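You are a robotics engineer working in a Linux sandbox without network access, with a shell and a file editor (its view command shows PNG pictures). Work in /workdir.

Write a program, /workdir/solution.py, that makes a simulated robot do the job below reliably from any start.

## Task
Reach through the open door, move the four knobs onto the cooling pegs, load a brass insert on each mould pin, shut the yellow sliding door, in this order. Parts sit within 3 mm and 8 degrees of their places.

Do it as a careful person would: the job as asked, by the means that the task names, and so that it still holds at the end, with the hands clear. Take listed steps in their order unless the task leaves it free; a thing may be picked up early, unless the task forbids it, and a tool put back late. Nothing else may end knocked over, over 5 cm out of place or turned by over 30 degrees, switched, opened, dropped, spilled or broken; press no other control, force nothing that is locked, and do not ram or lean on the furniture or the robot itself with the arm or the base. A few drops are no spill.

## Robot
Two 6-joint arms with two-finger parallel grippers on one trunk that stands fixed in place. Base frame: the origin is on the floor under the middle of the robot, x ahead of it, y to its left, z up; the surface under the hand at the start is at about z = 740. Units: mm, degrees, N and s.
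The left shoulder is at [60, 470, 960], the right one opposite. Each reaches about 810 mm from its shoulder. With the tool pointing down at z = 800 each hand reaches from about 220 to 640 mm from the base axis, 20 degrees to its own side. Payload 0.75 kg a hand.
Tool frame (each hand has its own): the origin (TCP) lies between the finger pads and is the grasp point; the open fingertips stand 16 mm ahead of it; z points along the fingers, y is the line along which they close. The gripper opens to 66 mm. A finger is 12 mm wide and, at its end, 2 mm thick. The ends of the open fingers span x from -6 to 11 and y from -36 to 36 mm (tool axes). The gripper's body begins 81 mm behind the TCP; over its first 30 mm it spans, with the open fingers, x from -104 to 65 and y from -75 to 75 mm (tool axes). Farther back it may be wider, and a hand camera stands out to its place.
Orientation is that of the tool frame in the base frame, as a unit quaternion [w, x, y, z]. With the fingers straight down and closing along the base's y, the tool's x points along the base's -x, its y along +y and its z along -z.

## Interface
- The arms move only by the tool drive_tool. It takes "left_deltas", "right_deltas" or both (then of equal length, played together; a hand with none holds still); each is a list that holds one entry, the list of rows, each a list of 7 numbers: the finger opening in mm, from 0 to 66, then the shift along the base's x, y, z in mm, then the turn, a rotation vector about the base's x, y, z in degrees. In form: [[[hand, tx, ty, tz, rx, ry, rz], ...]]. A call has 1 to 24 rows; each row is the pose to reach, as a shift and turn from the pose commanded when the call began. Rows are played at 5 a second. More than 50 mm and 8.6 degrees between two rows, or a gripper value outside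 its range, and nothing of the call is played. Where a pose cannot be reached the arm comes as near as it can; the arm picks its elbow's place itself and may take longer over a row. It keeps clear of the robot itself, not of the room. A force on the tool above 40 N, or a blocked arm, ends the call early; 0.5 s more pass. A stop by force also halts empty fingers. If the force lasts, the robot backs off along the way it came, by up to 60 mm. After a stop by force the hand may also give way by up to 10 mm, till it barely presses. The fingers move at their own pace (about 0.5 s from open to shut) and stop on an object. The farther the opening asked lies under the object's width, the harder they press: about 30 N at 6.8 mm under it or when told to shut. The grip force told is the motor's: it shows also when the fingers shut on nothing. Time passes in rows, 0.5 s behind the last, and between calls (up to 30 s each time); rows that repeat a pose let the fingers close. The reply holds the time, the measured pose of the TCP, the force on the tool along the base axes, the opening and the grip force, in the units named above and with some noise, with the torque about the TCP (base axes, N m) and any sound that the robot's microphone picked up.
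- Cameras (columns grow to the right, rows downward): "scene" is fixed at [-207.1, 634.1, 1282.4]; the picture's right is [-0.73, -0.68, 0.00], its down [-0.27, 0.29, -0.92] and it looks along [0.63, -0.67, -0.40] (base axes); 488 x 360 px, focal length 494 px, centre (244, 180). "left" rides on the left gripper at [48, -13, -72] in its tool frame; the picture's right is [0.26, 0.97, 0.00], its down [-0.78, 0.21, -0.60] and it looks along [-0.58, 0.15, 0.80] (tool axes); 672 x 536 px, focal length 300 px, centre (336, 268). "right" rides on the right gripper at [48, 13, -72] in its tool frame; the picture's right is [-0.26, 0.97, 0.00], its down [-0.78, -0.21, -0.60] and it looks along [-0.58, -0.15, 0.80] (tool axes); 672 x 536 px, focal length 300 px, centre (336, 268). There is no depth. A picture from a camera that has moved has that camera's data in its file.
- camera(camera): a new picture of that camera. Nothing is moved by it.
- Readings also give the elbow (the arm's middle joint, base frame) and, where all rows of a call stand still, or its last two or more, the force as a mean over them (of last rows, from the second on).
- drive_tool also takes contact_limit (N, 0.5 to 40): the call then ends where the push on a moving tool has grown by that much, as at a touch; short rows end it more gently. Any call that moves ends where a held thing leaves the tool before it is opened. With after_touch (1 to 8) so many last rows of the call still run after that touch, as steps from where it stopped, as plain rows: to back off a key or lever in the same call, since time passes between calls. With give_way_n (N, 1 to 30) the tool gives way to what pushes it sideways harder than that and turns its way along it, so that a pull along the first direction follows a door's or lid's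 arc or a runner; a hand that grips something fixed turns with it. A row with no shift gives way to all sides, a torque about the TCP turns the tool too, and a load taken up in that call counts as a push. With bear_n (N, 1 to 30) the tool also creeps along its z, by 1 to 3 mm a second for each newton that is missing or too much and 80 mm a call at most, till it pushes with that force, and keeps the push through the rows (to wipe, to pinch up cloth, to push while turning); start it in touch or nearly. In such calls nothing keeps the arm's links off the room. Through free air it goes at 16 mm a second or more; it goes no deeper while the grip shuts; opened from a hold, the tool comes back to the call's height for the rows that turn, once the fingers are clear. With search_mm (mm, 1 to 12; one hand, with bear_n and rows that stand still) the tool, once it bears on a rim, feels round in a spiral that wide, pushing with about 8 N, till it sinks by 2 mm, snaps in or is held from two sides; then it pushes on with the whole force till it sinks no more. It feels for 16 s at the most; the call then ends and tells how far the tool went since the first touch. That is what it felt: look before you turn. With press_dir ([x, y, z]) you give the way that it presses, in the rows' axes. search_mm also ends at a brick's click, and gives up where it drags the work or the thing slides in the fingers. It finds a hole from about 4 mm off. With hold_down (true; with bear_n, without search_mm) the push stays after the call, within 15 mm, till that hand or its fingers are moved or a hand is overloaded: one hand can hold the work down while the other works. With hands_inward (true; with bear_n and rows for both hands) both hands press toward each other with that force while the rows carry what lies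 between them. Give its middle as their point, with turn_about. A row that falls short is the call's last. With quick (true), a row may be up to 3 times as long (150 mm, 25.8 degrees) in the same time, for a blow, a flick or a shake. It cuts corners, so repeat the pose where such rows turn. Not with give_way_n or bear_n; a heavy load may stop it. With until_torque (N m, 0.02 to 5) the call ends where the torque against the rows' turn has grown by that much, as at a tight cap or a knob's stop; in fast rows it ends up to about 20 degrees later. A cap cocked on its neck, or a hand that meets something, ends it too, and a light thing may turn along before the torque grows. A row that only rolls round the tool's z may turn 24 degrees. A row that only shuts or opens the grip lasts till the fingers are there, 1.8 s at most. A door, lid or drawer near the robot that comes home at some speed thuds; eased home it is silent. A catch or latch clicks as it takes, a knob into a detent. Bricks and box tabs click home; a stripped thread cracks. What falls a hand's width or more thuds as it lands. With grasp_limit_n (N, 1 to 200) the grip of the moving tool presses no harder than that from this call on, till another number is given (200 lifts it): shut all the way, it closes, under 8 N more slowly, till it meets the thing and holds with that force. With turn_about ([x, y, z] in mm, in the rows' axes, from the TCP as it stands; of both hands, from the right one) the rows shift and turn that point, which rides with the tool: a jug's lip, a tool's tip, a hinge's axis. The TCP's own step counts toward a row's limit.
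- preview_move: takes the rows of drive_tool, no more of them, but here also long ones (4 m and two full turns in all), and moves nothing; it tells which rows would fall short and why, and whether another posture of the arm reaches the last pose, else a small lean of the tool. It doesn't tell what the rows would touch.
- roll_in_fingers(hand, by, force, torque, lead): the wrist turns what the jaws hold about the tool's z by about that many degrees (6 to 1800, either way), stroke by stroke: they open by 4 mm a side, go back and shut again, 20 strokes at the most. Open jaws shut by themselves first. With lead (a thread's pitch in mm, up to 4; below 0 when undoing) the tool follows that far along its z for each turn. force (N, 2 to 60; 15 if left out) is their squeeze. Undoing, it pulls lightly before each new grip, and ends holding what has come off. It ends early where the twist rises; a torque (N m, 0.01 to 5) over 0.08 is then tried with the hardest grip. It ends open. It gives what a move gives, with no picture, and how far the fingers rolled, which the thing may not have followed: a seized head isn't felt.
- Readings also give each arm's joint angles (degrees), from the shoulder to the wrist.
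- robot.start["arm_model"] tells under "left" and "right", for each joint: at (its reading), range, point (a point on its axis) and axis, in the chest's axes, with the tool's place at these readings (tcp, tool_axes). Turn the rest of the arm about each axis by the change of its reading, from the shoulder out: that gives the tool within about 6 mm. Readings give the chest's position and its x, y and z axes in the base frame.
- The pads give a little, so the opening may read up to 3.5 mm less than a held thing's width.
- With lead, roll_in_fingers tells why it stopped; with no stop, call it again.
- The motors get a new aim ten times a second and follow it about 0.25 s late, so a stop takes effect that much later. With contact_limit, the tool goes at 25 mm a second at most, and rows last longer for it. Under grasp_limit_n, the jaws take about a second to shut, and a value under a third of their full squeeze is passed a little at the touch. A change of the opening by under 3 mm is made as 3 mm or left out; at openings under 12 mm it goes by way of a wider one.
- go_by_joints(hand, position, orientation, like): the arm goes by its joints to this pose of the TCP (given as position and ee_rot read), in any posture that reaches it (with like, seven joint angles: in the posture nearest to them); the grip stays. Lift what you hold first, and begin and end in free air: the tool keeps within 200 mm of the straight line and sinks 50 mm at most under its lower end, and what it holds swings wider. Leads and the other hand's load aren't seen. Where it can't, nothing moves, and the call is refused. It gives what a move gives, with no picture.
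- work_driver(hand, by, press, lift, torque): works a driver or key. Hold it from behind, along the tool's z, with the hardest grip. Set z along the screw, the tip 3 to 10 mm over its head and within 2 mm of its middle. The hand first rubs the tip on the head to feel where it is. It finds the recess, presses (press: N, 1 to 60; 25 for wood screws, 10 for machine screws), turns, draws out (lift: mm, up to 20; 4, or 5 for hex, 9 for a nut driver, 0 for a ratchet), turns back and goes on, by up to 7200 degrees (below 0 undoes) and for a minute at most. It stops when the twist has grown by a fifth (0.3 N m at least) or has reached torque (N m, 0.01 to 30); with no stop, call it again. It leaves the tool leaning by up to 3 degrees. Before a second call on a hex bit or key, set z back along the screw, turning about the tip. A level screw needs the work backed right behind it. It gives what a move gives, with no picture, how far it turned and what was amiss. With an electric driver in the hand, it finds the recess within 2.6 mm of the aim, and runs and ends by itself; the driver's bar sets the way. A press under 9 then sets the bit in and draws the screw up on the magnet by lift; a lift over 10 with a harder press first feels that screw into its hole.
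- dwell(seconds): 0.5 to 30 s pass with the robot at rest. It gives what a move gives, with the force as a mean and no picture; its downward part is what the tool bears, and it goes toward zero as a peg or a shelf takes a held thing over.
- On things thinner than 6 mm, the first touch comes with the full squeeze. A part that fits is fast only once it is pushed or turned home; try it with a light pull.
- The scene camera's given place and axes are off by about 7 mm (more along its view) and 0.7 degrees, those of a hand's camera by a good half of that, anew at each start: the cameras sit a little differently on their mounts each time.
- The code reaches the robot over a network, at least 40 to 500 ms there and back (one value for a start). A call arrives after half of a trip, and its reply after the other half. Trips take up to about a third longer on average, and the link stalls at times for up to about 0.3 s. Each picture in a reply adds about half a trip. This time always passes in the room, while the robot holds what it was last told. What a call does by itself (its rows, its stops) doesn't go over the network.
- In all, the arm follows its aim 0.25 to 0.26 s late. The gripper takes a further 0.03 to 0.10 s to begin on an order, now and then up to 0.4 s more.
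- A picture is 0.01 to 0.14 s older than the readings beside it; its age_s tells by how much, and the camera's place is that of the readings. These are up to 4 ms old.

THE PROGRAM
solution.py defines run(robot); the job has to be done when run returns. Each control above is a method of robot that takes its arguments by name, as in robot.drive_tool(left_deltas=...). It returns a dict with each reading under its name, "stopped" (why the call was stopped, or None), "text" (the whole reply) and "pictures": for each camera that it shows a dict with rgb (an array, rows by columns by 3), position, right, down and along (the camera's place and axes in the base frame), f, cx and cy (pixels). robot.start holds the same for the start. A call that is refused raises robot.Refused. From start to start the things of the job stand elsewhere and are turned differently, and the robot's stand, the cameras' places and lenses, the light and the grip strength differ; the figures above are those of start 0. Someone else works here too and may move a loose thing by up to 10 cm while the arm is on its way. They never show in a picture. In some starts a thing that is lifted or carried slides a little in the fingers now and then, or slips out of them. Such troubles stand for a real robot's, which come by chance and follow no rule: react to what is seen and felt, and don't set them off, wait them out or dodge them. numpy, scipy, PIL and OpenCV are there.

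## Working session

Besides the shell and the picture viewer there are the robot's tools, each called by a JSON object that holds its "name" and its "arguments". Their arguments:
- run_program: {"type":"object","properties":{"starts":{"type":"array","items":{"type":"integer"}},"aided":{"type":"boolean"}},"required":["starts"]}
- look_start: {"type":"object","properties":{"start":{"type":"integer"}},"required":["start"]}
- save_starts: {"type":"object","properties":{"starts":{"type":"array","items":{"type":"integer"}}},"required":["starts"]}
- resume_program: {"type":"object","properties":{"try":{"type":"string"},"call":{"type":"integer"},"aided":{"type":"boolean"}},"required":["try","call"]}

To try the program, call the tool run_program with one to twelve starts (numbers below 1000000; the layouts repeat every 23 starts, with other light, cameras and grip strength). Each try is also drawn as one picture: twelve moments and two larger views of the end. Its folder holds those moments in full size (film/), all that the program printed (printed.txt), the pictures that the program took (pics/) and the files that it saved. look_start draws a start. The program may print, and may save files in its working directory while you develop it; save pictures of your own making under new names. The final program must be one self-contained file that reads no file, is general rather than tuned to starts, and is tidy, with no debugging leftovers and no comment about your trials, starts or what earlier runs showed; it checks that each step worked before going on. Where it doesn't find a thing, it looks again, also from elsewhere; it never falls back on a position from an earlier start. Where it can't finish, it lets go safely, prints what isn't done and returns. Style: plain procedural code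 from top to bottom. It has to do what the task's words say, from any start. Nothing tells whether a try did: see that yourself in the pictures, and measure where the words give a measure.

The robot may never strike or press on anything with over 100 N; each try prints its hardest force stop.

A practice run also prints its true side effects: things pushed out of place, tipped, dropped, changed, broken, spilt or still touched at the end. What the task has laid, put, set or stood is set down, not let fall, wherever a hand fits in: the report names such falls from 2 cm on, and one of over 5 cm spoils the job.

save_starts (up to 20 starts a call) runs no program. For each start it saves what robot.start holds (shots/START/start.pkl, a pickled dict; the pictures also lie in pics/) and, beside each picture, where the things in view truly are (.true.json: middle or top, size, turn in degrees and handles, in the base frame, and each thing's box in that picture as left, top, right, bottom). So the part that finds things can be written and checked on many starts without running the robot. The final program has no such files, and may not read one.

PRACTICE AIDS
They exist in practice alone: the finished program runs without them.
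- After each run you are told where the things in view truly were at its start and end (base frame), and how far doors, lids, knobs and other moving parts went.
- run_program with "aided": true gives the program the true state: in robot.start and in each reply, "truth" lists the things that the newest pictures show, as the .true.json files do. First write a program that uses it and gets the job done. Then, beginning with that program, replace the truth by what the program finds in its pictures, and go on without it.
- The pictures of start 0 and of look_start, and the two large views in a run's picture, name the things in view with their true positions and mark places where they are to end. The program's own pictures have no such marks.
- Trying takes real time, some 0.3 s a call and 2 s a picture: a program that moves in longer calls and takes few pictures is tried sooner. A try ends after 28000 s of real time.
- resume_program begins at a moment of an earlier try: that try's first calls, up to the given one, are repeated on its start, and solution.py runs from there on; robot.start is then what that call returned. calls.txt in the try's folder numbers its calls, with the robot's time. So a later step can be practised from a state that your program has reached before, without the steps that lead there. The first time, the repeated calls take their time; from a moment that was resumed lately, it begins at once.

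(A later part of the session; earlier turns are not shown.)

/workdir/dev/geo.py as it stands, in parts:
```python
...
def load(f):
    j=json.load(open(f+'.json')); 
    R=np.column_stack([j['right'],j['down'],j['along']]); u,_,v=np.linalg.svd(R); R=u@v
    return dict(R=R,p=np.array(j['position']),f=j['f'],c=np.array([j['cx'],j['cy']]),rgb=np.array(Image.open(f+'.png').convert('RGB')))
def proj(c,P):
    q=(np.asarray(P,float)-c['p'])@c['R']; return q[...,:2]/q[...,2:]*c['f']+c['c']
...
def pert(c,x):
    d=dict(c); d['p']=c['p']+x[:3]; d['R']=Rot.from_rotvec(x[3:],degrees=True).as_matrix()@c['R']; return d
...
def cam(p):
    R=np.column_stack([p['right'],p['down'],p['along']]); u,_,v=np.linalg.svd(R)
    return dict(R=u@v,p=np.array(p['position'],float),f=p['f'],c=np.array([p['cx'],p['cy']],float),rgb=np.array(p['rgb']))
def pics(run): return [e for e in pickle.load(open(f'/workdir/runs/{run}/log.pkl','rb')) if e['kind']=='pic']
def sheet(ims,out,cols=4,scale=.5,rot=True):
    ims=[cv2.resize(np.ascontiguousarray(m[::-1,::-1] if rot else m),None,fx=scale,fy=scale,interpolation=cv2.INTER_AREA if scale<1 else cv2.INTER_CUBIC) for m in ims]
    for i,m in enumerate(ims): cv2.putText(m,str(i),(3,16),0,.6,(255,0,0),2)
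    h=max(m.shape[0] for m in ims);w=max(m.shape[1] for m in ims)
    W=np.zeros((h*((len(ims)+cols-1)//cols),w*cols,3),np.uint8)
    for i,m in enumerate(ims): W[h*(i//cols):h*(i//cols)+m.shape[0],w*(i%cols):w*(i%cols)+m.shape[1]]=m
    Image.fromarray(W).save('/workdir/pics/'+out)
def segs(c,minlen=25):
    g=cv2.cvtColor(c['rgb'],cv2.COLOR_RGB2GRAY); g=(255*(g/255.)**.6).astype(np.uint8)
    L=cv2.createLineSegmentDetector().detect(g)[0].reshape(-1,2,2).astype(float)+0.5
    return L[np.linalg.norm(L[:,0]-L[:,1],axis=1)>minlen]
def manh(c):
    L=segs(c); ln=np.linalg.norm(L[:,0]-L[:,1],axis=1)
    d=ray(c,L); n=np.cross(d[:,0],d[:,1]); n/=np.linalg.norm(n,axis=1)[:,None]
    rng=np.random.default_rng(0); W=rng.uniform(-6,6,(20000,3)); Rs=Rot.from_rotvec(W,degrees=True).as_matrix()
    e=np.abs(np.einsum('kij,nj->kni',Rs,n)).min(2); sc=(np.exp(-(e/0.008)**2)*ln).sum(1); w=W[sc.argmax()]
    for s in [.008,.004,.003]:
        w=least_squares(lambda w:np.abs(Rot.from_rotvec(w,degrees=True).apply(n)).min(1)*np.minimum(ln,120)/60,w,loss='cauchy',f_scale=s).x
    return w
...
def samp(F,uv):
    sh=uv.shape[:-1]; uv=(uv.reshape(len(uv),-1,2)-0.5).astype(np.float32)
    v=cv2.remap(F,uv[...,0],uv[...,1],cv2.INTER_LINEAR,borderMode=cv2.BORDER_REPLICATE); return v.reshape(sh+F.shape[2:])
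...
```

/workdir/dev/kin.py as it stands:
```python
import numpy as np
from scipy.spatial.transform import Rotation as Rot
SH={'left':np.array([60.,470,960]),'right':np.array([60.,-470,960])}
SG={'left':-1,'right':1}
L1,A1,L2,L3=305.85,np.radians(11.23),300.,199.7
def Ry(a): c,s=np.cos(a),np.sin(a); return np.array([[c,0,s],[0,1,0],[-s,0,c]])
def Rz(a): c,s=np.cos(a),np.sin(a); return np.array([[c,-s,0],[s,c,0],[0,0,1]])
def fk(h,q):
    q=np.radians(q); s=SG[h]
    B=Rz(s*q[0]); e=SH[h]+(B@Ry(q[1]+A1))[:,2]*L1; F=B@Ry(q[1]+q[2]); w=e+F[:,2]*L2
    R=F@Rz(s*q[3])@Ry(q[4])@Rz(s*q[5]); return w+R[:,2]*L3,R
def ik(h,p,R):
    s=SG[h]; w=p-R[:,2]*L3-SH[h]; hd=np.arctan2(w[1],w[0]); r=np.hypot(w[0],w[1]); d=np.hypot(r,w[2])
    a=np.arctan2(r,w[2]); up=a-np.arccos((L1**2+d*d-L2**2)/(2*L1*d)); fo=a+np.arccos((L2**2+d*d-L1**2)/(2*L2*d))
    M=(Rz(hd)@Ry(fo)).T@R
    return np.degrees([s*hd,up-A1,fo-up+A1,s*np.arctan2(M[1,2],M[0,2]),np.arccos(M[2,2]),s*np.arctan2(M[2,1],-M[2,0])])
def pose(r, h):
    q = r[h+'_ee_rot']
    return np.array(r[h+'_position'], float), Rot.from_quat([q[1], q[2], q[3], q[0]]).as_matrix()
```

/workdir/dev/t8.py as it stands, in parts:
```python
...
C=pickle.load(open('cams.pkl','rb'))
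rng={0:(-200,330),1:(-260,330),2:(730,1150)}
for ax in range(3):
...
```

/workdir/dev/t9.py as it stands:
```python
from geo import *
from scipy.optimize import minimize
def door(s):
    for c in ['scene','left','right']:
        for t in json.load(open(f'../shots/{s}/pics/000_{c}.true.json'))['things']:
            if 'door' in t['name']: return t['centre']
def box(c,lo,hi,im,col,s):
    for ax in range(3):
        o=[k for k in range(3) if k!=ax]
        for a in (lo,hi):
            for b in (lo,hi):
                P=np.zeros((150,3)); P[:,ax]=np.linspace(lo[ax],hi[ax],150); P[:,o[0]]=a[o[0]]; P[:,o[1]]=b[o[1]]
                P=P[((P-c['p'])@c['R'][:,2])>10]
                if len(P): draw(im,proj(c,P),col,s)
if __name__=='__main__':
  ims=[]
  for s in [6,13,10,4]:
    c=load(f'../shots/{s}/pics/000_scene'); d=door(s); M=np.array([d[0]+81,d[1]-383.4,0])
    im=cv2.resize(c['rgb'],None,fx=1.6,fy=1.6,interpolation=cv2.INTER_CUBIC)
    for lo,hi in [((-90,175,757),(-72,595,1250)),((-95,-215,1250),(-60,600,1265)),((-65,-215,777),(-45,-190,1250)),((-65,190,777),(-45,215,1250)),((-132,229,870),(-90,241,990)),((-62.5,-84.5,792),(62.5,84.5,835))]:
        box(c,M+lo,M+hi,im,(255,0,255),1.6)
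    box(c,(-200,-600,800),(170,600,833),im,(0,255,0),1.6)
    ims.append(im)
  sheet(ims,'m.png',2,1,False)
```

View /workdir/pics/m.png

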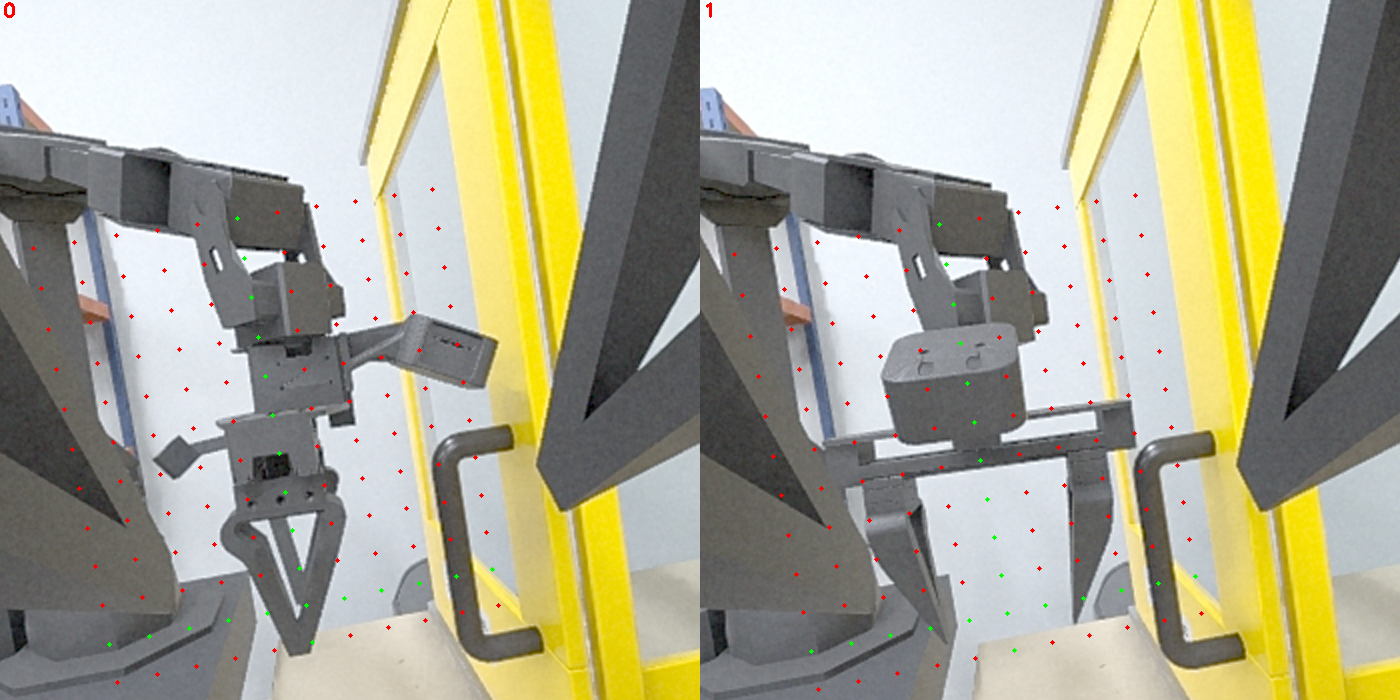

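```bash
cd /workdir/dev; python3 -c "
from geo import *
P=pics('008_start6'); ims=[]
for e in P[9:13]:
    im=(255*(e['pic']['rgb']/255.)**.55).astype(np.uint8)
    for x in range(0,672,50):
        for y in range(0,536,50): cv2.circle(im,(x,y),1,(255,0,0) if x%100 or y%100 else (0,255,0),-1)
    ims.append(im[150:])
sheet(ims,'m.png',2,1.15,False)"
```

```text
(no output)
```

View /workdir/pics/m.png

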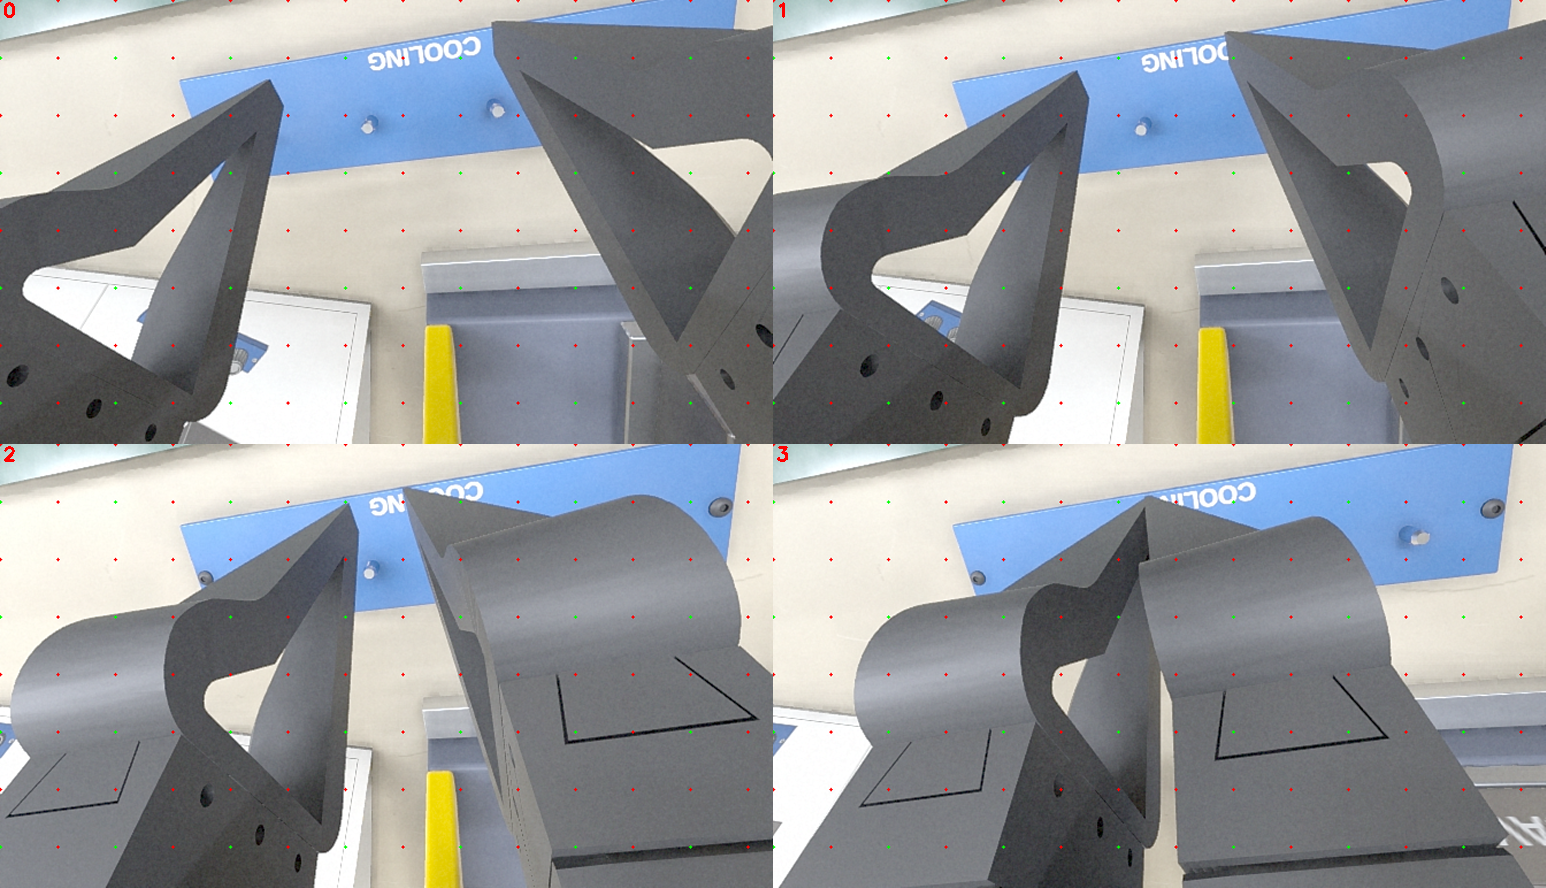

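```bash
cd /workdir/dev; cat > t10.py <<'E'
from geo import *
from kin import *
P=pics('008_start6'); e=P[9]; c=cam(e['pic']); p,R=pose(e['r'],'right'); c['p']=R.T@(c['p']-p); c['R']=R.T@c['R']; print(c['p'],c['R'],c['f'])
O=dict(near={(-1,66):(270,79),(-1,44):(304,70),(-1,16):(348,59),(1,66):(492,21),(1,44):(453,31),(1,16):(404,43)},
far={(-1,66):(284,107),(-1,44):(316,99),(-1,16):(358,88),(1,66):(494,53),(1,44):(456,62)},
apex={(-1,66):(256,131),(-1,44):(294,122),(-1,16):(346,110),(1,66):(517,69),(1,44):(474,80)},
wbase={(-1,66):(192,393),(-1,44):(248,388),(-1,16):(322,380),(-1,0):(368,378),(1,66):(677,341),(1,44):(599,349)},
fbase={(-1,66):(223,400),(-1,44):(273,396),(-1,16):(338,386),(1,66):(675,366),(1,44):(596,372)},
notch={(-1,66):(118,186),(-1,44):(175,173),(-1,16):(250,158)},
bump1={(-1,66):(20,197),(-1,44):(90,183),(-1,16):(190,160),(-1,0):(270,145),(1,44):(615,78),(1,16):(450,100)},
bump2={(-1,44):(48,255),(-1,16):(165,235),(-1,0):(248,225),(1,44):(671,200),(1,16):(490,210)},
obump1={(-1,16):(75,178),(-1,0):(150,170),(1,16):(650,50),(1,0):(550,72)},
obump2={(-1,16):(12,265),(-1,0):(82,250),(1,16):(740,180),(1,0):(617,200)},
)
N=list(O)
def res(x):
    cc=dict(c,p=c['p']+[0,x[0],0]); r=[]
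    for i,n in enumerate(N):
        v=x[1+3*i:4+3*i]
        for (s,g),uv in O[n].items(): r+=list(proj(cc,[v[0],s*(v[1]+g/2),v[2]])-(np.array(uv)/1.15+[0,150]))
    return np.array(r)
s=least_squares(res,np.r_[0,np.tile([0,0,-20],len(N))],loss='soft_l1'); print(s.x[0],s.fun.round())
for i,n in enumerate(N): print(n,s.x[1+3*i:4+3*i])
E
python3 t10.py; python3 -c "
from geo import *
for h in ['left','right']:
  print([ (load(f'../shots/{s}/pics/000_{h}')['f']) for s in range(12)], load(f'../shots/5/pics/000_{h}')['c'])
ims=[]
for s in range(12):
    im=load(f'../shots/{s}/pics/000_right')['rgb']; ims.append(np.hstack([im[190:270,205:285],im[135:215,395:475]]))
sheet(ims,'m.png',4,2.2,False)
"
```

```text
[ 47.33  13.61 -72.26] [[-0.25 -0.78 -0.58]
 [ 0.97 -0.2  -0.15]
 [-0.   -0.6   0.8 ]] 300.1
-1.1026380377820355 [ -0.  -1.   0.  -1.   2.  -1.   3.   0.   1.   1.  -0.   1.  -1.  -1.   0.  -1.   3.  -1.   2.   2.   1.   2.  -0.  -1.   1.  -1.   1.  -0.   4.   1.  -0.
   0.   0.  -0.  -0.  -1.   1.  -1.   1.  -3.   3.   1.   1.   1.  -0.   1.  -1.   1.   1.   4.  -7.  -7.   1.  -6.   0.  -0.  -1.   1.   0.  -0.  -4.   2.
   1.  -0.   6.  -0.  -7.   0. -11.  -7.   1.   3.   1.   5.   0.   4.  -8.   1.  -1. -46.  -1. -26.   0.   0. -17.  -3. -10.   2.   1.  -0.   1.  30.  -3.
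  33.  -4.  -1.   0.  -1.]
near [10.58 -0.13 19.95]
far [ 1.97 -0.93 17.69]
apex [5.3  0.8  0.81]
wbase [-15.08   6.85 -50.08]
fbase [-26.9    8.54 -48.02]
notch [ 18.15   9.86 -29.68]
bump1 [ 28.57   6.23 -43.05]
bump2 [ 25.37   7.73 -51.11]
obump1 [ 28.34  24.47 -40.96]
obump2 [ 24.11  24.5  -54.12]
[300.1, 300.1, 300.1, 300.1, 300.1, 300.1, 300.1, 300.1, 300.1, 300.1, 300.1, 300.1] [336. 268.]
[300.1, 300.1, 300.1, 300.1, 300.1, 300.1, 300.1, 300.1, 300.1, 300.1, 300.1, 300.1] [336. 268.]
```

View /workdir/pics/m.png

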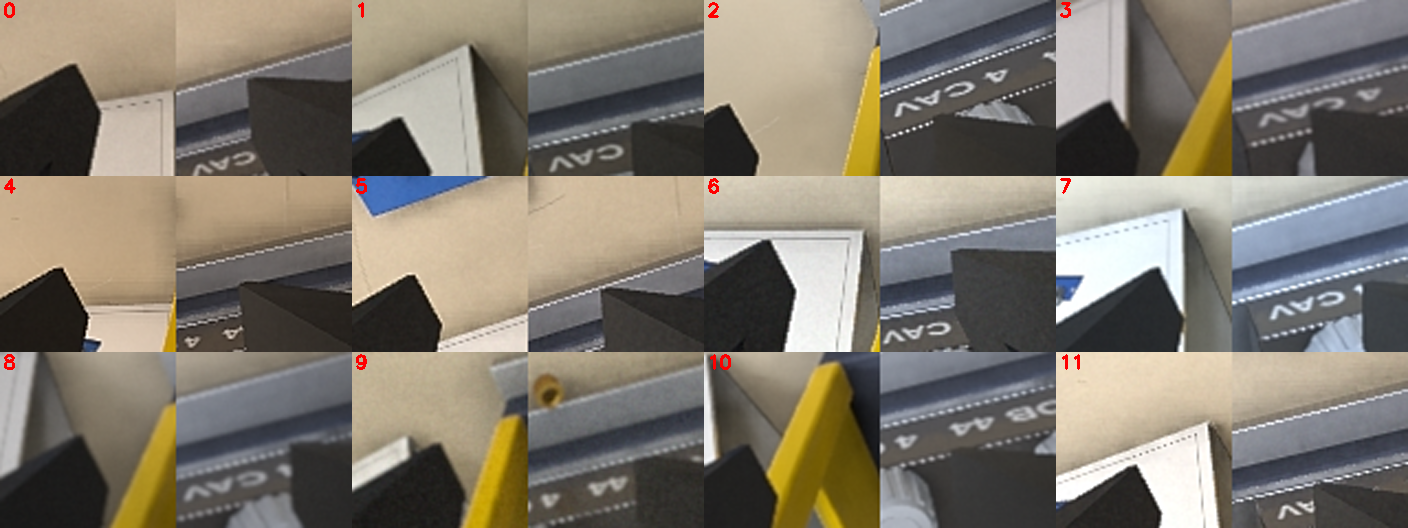

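```bash
cd /workdir/dev; cat > t11.py <<'E'
from geo import *
from kin import *
C=pickle.load(open('cams.pkl','rb')); out={}
for run,M in [('006_start6',[475,-10.4,0]),('006_start1',[475,90.2,0])]:
  P=pics(run); known={i:(p+M,R) for r,i,p,R,L,f in C if r==run}
  for h in SH:
    D=[]
    for i,e in enumerate(P):
        if e['h']!=h or e['tag']=='fingers': continue
        c=cam(e['pic']); p,R=pose(e['r'],h); D.append((i,ik(h,p,R),R.T@(c['p']-p),R.T@c['R'],known[i][0] if i in known else None,known[i][1] if i in known else pert(c,np.r_[0,0,0,manh(c)])['R']))
    mp=np.mean([d[2] for d in D],0); mR=Rot.from_matrix([d[3] for d in D]).mean().as_matrix(); print(h,mp,np.std([d[2] for d in D],0),mR.T.round(3).tolist())
    def model(x,q):
        p,R=fk(h,q); r=np.hypot(*(p-SH[h])[:2])/500; 
        p,R=fk(h,q+x[:6]+np.array([0,x[12]*r,x[13]*np.sin(np.radians(q[1]+q[2])),0,x[14]*np.hypot(R[0,2],R[1,2]),0])); return p+R@(mp+x[6:9]),R@Rot.from_rotvec(x[9:12],degrees=True).as_matrix()@mR
    def res(x,sag,pr=False):
        r=list(x/np.r_[[2]*6,[3]*3,[.4]*3,[sag]*3]); A=[];B=[]
        for i,q,_,_,p,R in D:
            pm,Rm=model(x,q); A.append(Rot.from_matrix(R@Rm.T).as_rotvec(degrees=True))
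            if p is not None: B.append(p-pm)
        if pr: print('   rot rms',np.sqrt(np.mean(np.square(A),0)),'pos rms',np.sqrt(np.mean(np.square(B),0)))
        return np.r_[r,np.ravel(A)/.15,np.ravel(B)/.7]
    for sag in [1e-3,1]:
        s=least_squares(res,np.zeros(15),args=(sag,),loss='soft_l1'); print('  ',s.x); res(s.x,sag,True)
    for d in D: out[run,d[0]]=model(s.x,d[1])
pickle.dump(out,open('cams2.pkl','wb'))
ims=[]
for run,i,z,x0,y0 in [('006_start6',23,752,380,0),('006_start1',23,752,380,100),('006_start6',9,752,380,330),('006_start1',9,752,380,430)]:
    c=cam(pics(run)[i]['pic']); c['p'],c['R']=out[run,i]
    X,Y=np.meshgrid(x0-np.arange(340)/2,y0-np.arange(760)/2,indexing='ij'); im=samp(c['rgb'],proj(c,np.stack([X,Y,0*X+z],-1))).copy()
    im[::40,::40]=(255,0,0); im[1::40,::40]=(255,0,0); im[::40,1::40]=(255,0,0); ims.append(im)
sheet(ims,'m.png',2,1,False)
E
python3 t11.py
```

```text
left [ 48.05 -13.44 -71.06] [0.36 0.18 0.21] [[0.257, 0.966, 0.001], [-0.776, 0.207, -0.596], [-0.576, 0.152, 0.803]]
   [-0.35  0.28 -0.56  0.91  0.79 -2.57 -0.21  5.46  0.68  0.07 -0.12  0.02  0.    0.   -0.  ]
   rot rms [0.14 0.11 0.07] pos rms [0.67 1.12 0.67]
   [-0.44 -0.48 -0.26  0.9   0.86 -2.63 -1.22  4.44  1.    0.11 -0.17  0.03  0.5   0.07 -0.47]
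   rot rms [0.13 0.09 0.06] pos rms [0.52 1.03 0.77]
right [ 47.1   13.17 -71.36] [0.2  0.4  0.35] [[-0.255, 0.967, 0.0], [-0.777, -0.205, -0.596], [-0.576, -0.152, 0.803]]
   [ 0.89  0.63 -0.59 -3.48  1.16 -1.46 -2.09 -1.01 -5.93 -0.21 -0.02 -0.04  0.   -0.    0.  ]
   rot rms [0.05 0.09 0.06] pos rms [0.32 0.48 0.45]
   [ 0.88  0.1  -0.06 -3.43  1.1  -1.48 -2.73 -0.75 -5.55 -0.16 -0.02 -0.05  0.37 -0.36 -0.02]
   rot rms [0.05 0.09 0.06] pos rms [0.28 0.37 0.39]
left [ 49.07 -13.64 -71.03] [0.27 0.18 0.26] [[0.255, 0.967, 0.001], [-0.775, 0.205, -0.598], [-0.578, 0.152, 0.802]]
   [-0.88 -0.85  0.93  3.34 -1.72 -2.24  4.52 -2.03 -4.5  -0.25 -0.19  0.08  0.    0.   -0.  ]
   rot rms [0.06 0.08 0.08] pos rms [0.33 0.46 0.62]
   [-0.88 -0.83  0.57  3.35 -1.73 -2.25  4.48 -1.97 -4.71 -0.25 -0.2   0.08  0.02  0.39  0.03]
   rot rms [0.05 0.09 0.08] pos rms [0.34 0.43 0.56]
right [ 47.47  11.35 -71.65] [0.49 0.23 0.23] [[-0.257, 0.966, 0.002], [-0.775, -0.205, -0.597], [-0.577, -0.155, 0.802]]
   [ 0.61  0.26 -0.19 -1.68 -0.08  0.32 -0.14  0.87  7.18 -0.12  0.29 -0.    0.   -0.    0.  ]
   rot rms [0.15 0.12 0.07] pos rms [0.86 0.4  0.39]
   [ 0.59 -0.15  0.2  -1.67 -0.1   0.31 -0.43  1.13  7.55 -0.1   0.29 -0.    0.25 -0.24 -0.06]
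   rot rms [0.15 0.12 0.08] pos rms [0.82 0.36 0.34]
```

View /workdir/pics/m.png

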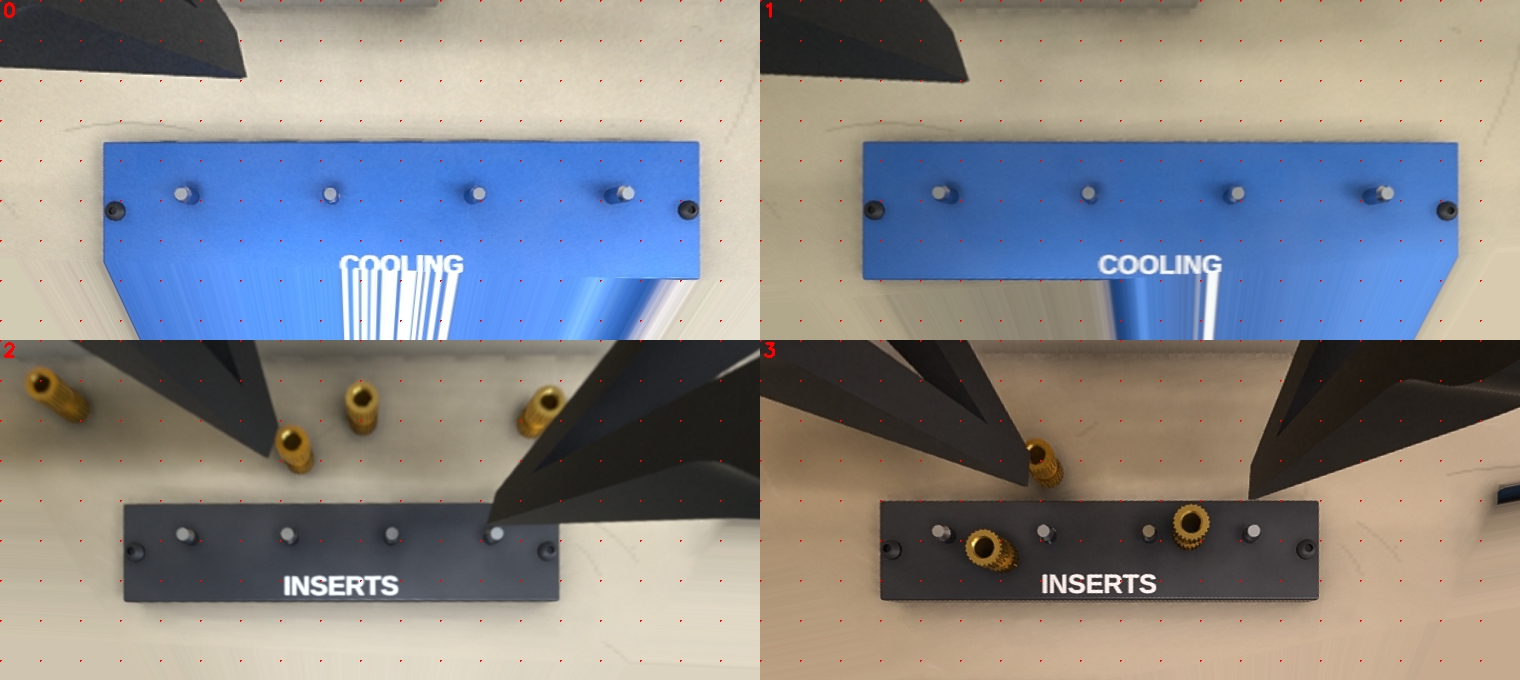

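```bash
cd /workdir/dev; cat > t12.py <<'E'
from geo import *
ims=[];rows=[]
for s in range(40):
  for h in ['left','right']:
    c=load(f'../shots/{s}/pics/000_{h}'); L=np.log(cv2.GaussianBlur(c['rgb'].astype(np.float32),(0,0),.8)+10)
    Y=L[...,1]-L[...,2]; Rr=L[...,0]-L[...,1]
    tab=(L[...,1]>4.7)&(Y<.45)&(Rr+Y>.08); tab[220:]=False; yel=(Y>1.2)
    yel=cv2.erode(yel.astype(np.uint8),np.ones((9,9)))>0
    px=[]
    for t in json.load(open(f'../shots/{s}/pics/000_{h}.true.json'))['things']:
        if 'insert' in t['name'] and 'box' in t:
            l,tp,r,b=t['box']
            if r-l>12 and b-tp>12 and l>10 and tp>10 and r<660:
                m=Y[tp+2:b-2,l+2:r-2]>.5; px+=list(np.stack([Rr,Y,L[...,1]],-1)[tp+2:b-2,l+2:r-2][m]); x,y=(l+r)//2,(tp+b)//2
                if y>20 and x>20 and x<650: ims.append(c['rgb'][y-20:y+20,x-20:x+20])
    if px and yel.any():
        px=np.array(px); rows.append(np.r_[np.median(Rr[tab]),np.median(Y[tab]),np.percentile(Rr[yel],[50,98]),np.percentile(Y[yel],[2,50]),np.percentile(px[:,0],[10,50]),np.percentile(px[:,1],[50,90])])
rows=np.array(rows); print('tabR tabY | yelR50 yelR98 yelY2 yelY50 | brR10 brR50 brY50 brY90'); print(rows[np.argsort(rows[:,0])][::4]); d=rows-rows[:,[0,1,0,0,1,1,0,0,1,1]]; print(d.mean(0),d.std(0),rows.std(0))
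sheet(ims[::2][:72],'m.png',12,3)
E
python3 t12.py
```

```text
tabR tabY | yelR50 yelR98 yelY2 yelY50 | brR10 brR50 brY50 brY90
[[0.01 0.08 0.12 0.15 1.56 2.8  0.14 0.2  0.71 1.03]
 [0.03 0.1  0.15 0.18 1.37 2.65 0.14 0.17 0.61 0.88]
 [0.04 0.1  0.16 0.2  1.34 2.6  0.17 0.23 0.64 0.83]
 [0.05 0.13 0.17 0.2  1.31 2.62 0.17 0.23 0.7  0.96]
 [0.05 0.1  0.2  0.25 1.28 2.6  0.16 0.18 0.59 0.65]
 [0.06 0.08 0.18 0.22 1.31 2.48 0.17 0.25 0.7  0.91]
 [0.06 0.11 0.19 0.22 1.69 2.72 0.18 0.23 0.7  0.99]
 [0.07 0.07 0.22 0.24 1.39 2.5  0.19 0.27 0.7  0.98]
 [0.07 0.12 0.2  0.23 1.4  2.74 0.19 0.3  0.83 1.09]
 [0.07 0.14 0.19 0.21 1.41 2.67 0.18 0.23 0.7  0.86]
 [0.08 0.1  0.23 0.26 1.34 1.94 0.23 0.3  0.81 1.05]
 [0.08 0.09 0.23 0.25 1.61 2.41 0.2  0.28 0.72 0.96]
 [0.09 0.12 0.23 0.27 1.41 2.39 0.21 0.23 0.61 0.72]
 [0.09 0.11 0.23 0.26 1.46 2.47 0.23 0.3  0.75 1.01]
 [0.1  0.16 0.23 0.25 1.39 2.48 0.21 0.26 0.7  1.02]
 [0.1  0.17 0.26 0.29 1.38 2.34 0.22 0.32 0.87 1.09]
 [0.11 0.17 0.23 0.27 1.37 2.64 0.21 0.27 0.69 0.92]
 [0.12 0.16 0.26 0.31 1.47 2.6  0.26 0.33 0.82 1.06]
 [0.13 0.19 0.26 0.31 1.35 2.3  0.27 0.35 0.77 0.96]
 [0.14 0.18 0.27 0.32 1.38 2.63 0.25 0.3  0.68 0.94]]
[0.   0.   0.13 0.17 1.33 2.39 0.12 0.18 0.58 0.81] [0.   0.   0.01 0.01 0.19 0.19 0.02 0.03 0.07 0.1 ] [0.03 0.03 0.03 0.04 0.19 0.18 0.03 0.04 0.06 0.1 ]
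```

View /workdir/pics/m.png

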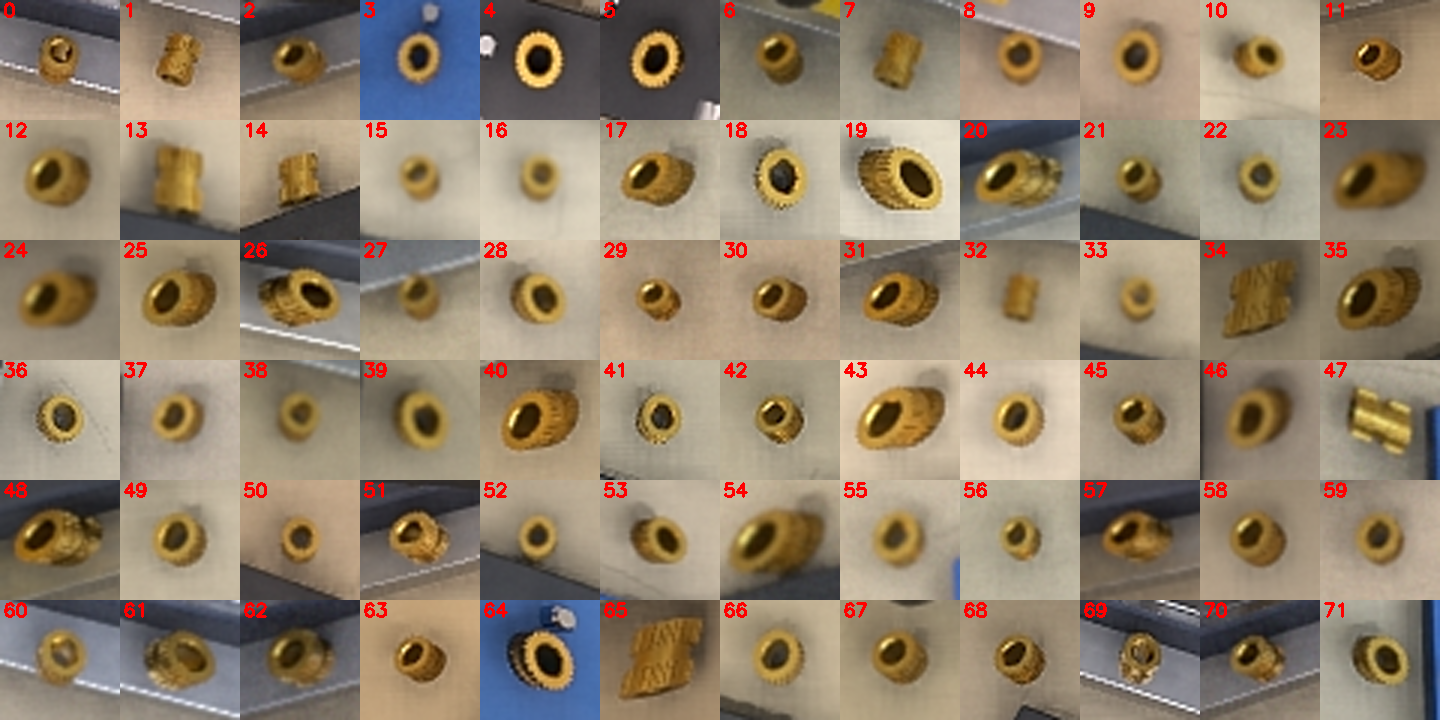

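```bash
cd /workdir/dev; cat > t13.py <<'E'
from geo import *
from t9 import box
out=pickle.load(open('cams2.pkl','rb')); C=[]
for run,M in [('006_start6',[475,-10.4,0]),('006_start1',[475,90.2,0])]:
    P=pics(run)
    for (r,i),(p,R) in out.items():
        if r==run: c=cam(P[i]['pic']); C.append((run,i,p-M,R,segs(c,15),c['f']))
pickle.dump(C,open('cams.pkl','wb'))
s=open('t8.py').read().replace("rng={0:(-200,330),1:(-260,330),2:(730,1150)}","rng={0:(-140,-30),1:(-260,330),2:(730,900)}").replace('for ax in range(3)','for ax in (1,2)').replace('[:22]','[:12]').replace('acc,13','acc,9')
exec(s)
ims=[]
for run,i,cr in [('006_start6',6,(350,150,650,450)),('006_start6',23,(150,230,450,530)),('006_start6',14,(150,200,450,500)),('006_start1',9,(350,236,650,536))]:
    c=cam(pics(run)[i]['pic']); c['p'],c['R']=[(x[2],x[3]) for x in C if x[:2]==(run,i)][0]
    im=cv2.resize((255*(c['rgb']/255.)**.7).astype(np.uint8),None,fx=2,fy=2,interpolation=cv2.INTER_CUBIC)
    for lo,hi in [((-89,188,757),(-73,595,1250)),((-65,-212,777),(-45,-195,1250)),((-132,229,870),(-120,241,990)),((-91.5,-210,740),(-65,600,754))]: box(c,np.array(lo),np.array(hi),im,(255,0,0),2)
    ims.append(im[cr[1]*2:cr[3]*2,cr[0]*2:cr[2]*2])
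sheet(ims,'m.png',2,1)
E
python3 t13.py
```

```text
along y
   [-91.5 754. ] 37.0 [-208.  348.] span 62
   [-69.  753.5] 36.7 [-207.  202.] span 58
   [-66.5 779. ] 31.2 [-179.   98.] span 57
   [-64.5 789. ] 29.4 [-98.  93.] span 59
   [-69.5 794. ] 27.4 [-90. 103.] span 69
   [-62. 833.] 26.5 [-84.  80.] span 80
   [-58.5 763.5] 23.5 [-195.  131.] span 41
   [-60.5 766.5] 23.3 [-194.  127.] span 41
   [-76. 794.] 22.5 [-165.  106.] span 60
   [-74. 782.] 20.8 [-173.  230.] span 67
   [-62.5 743. ] 19.5 [-214.  199.] span 34
   [-97. 767.] 18.8 [-200.  334.] span 34
along z
   [ -66.5 -210.5] 14.1 [773. 896.] span 76
   [ -47.5 -195. ] 13.5 [777. 935.] span 73
   [-75. 196.] 12.4 [756. 931.] span 121
   [ -67.  -196.5] 10.8 [777. 982.] span 81
   [-68.5 203.5] 9.9 [743. 951.] span 69
   [-68.5 197.5] 9.6 [778. 908.] span 76
   [-76.  189.5] 9.0 [761. 940.] span 127
   [-47.  196.5] 9.0 [778. 925.] span 104
   [-64. -85.] 7.8 [792. 897.] span 110
   [-86.5 196. ] 7.6 [759. 969.] span 130
   [-60.5 212.5] 7.2 [726. 951.] span 93
   [-44. 203.] 7.2 [772. 864.] span 70
```

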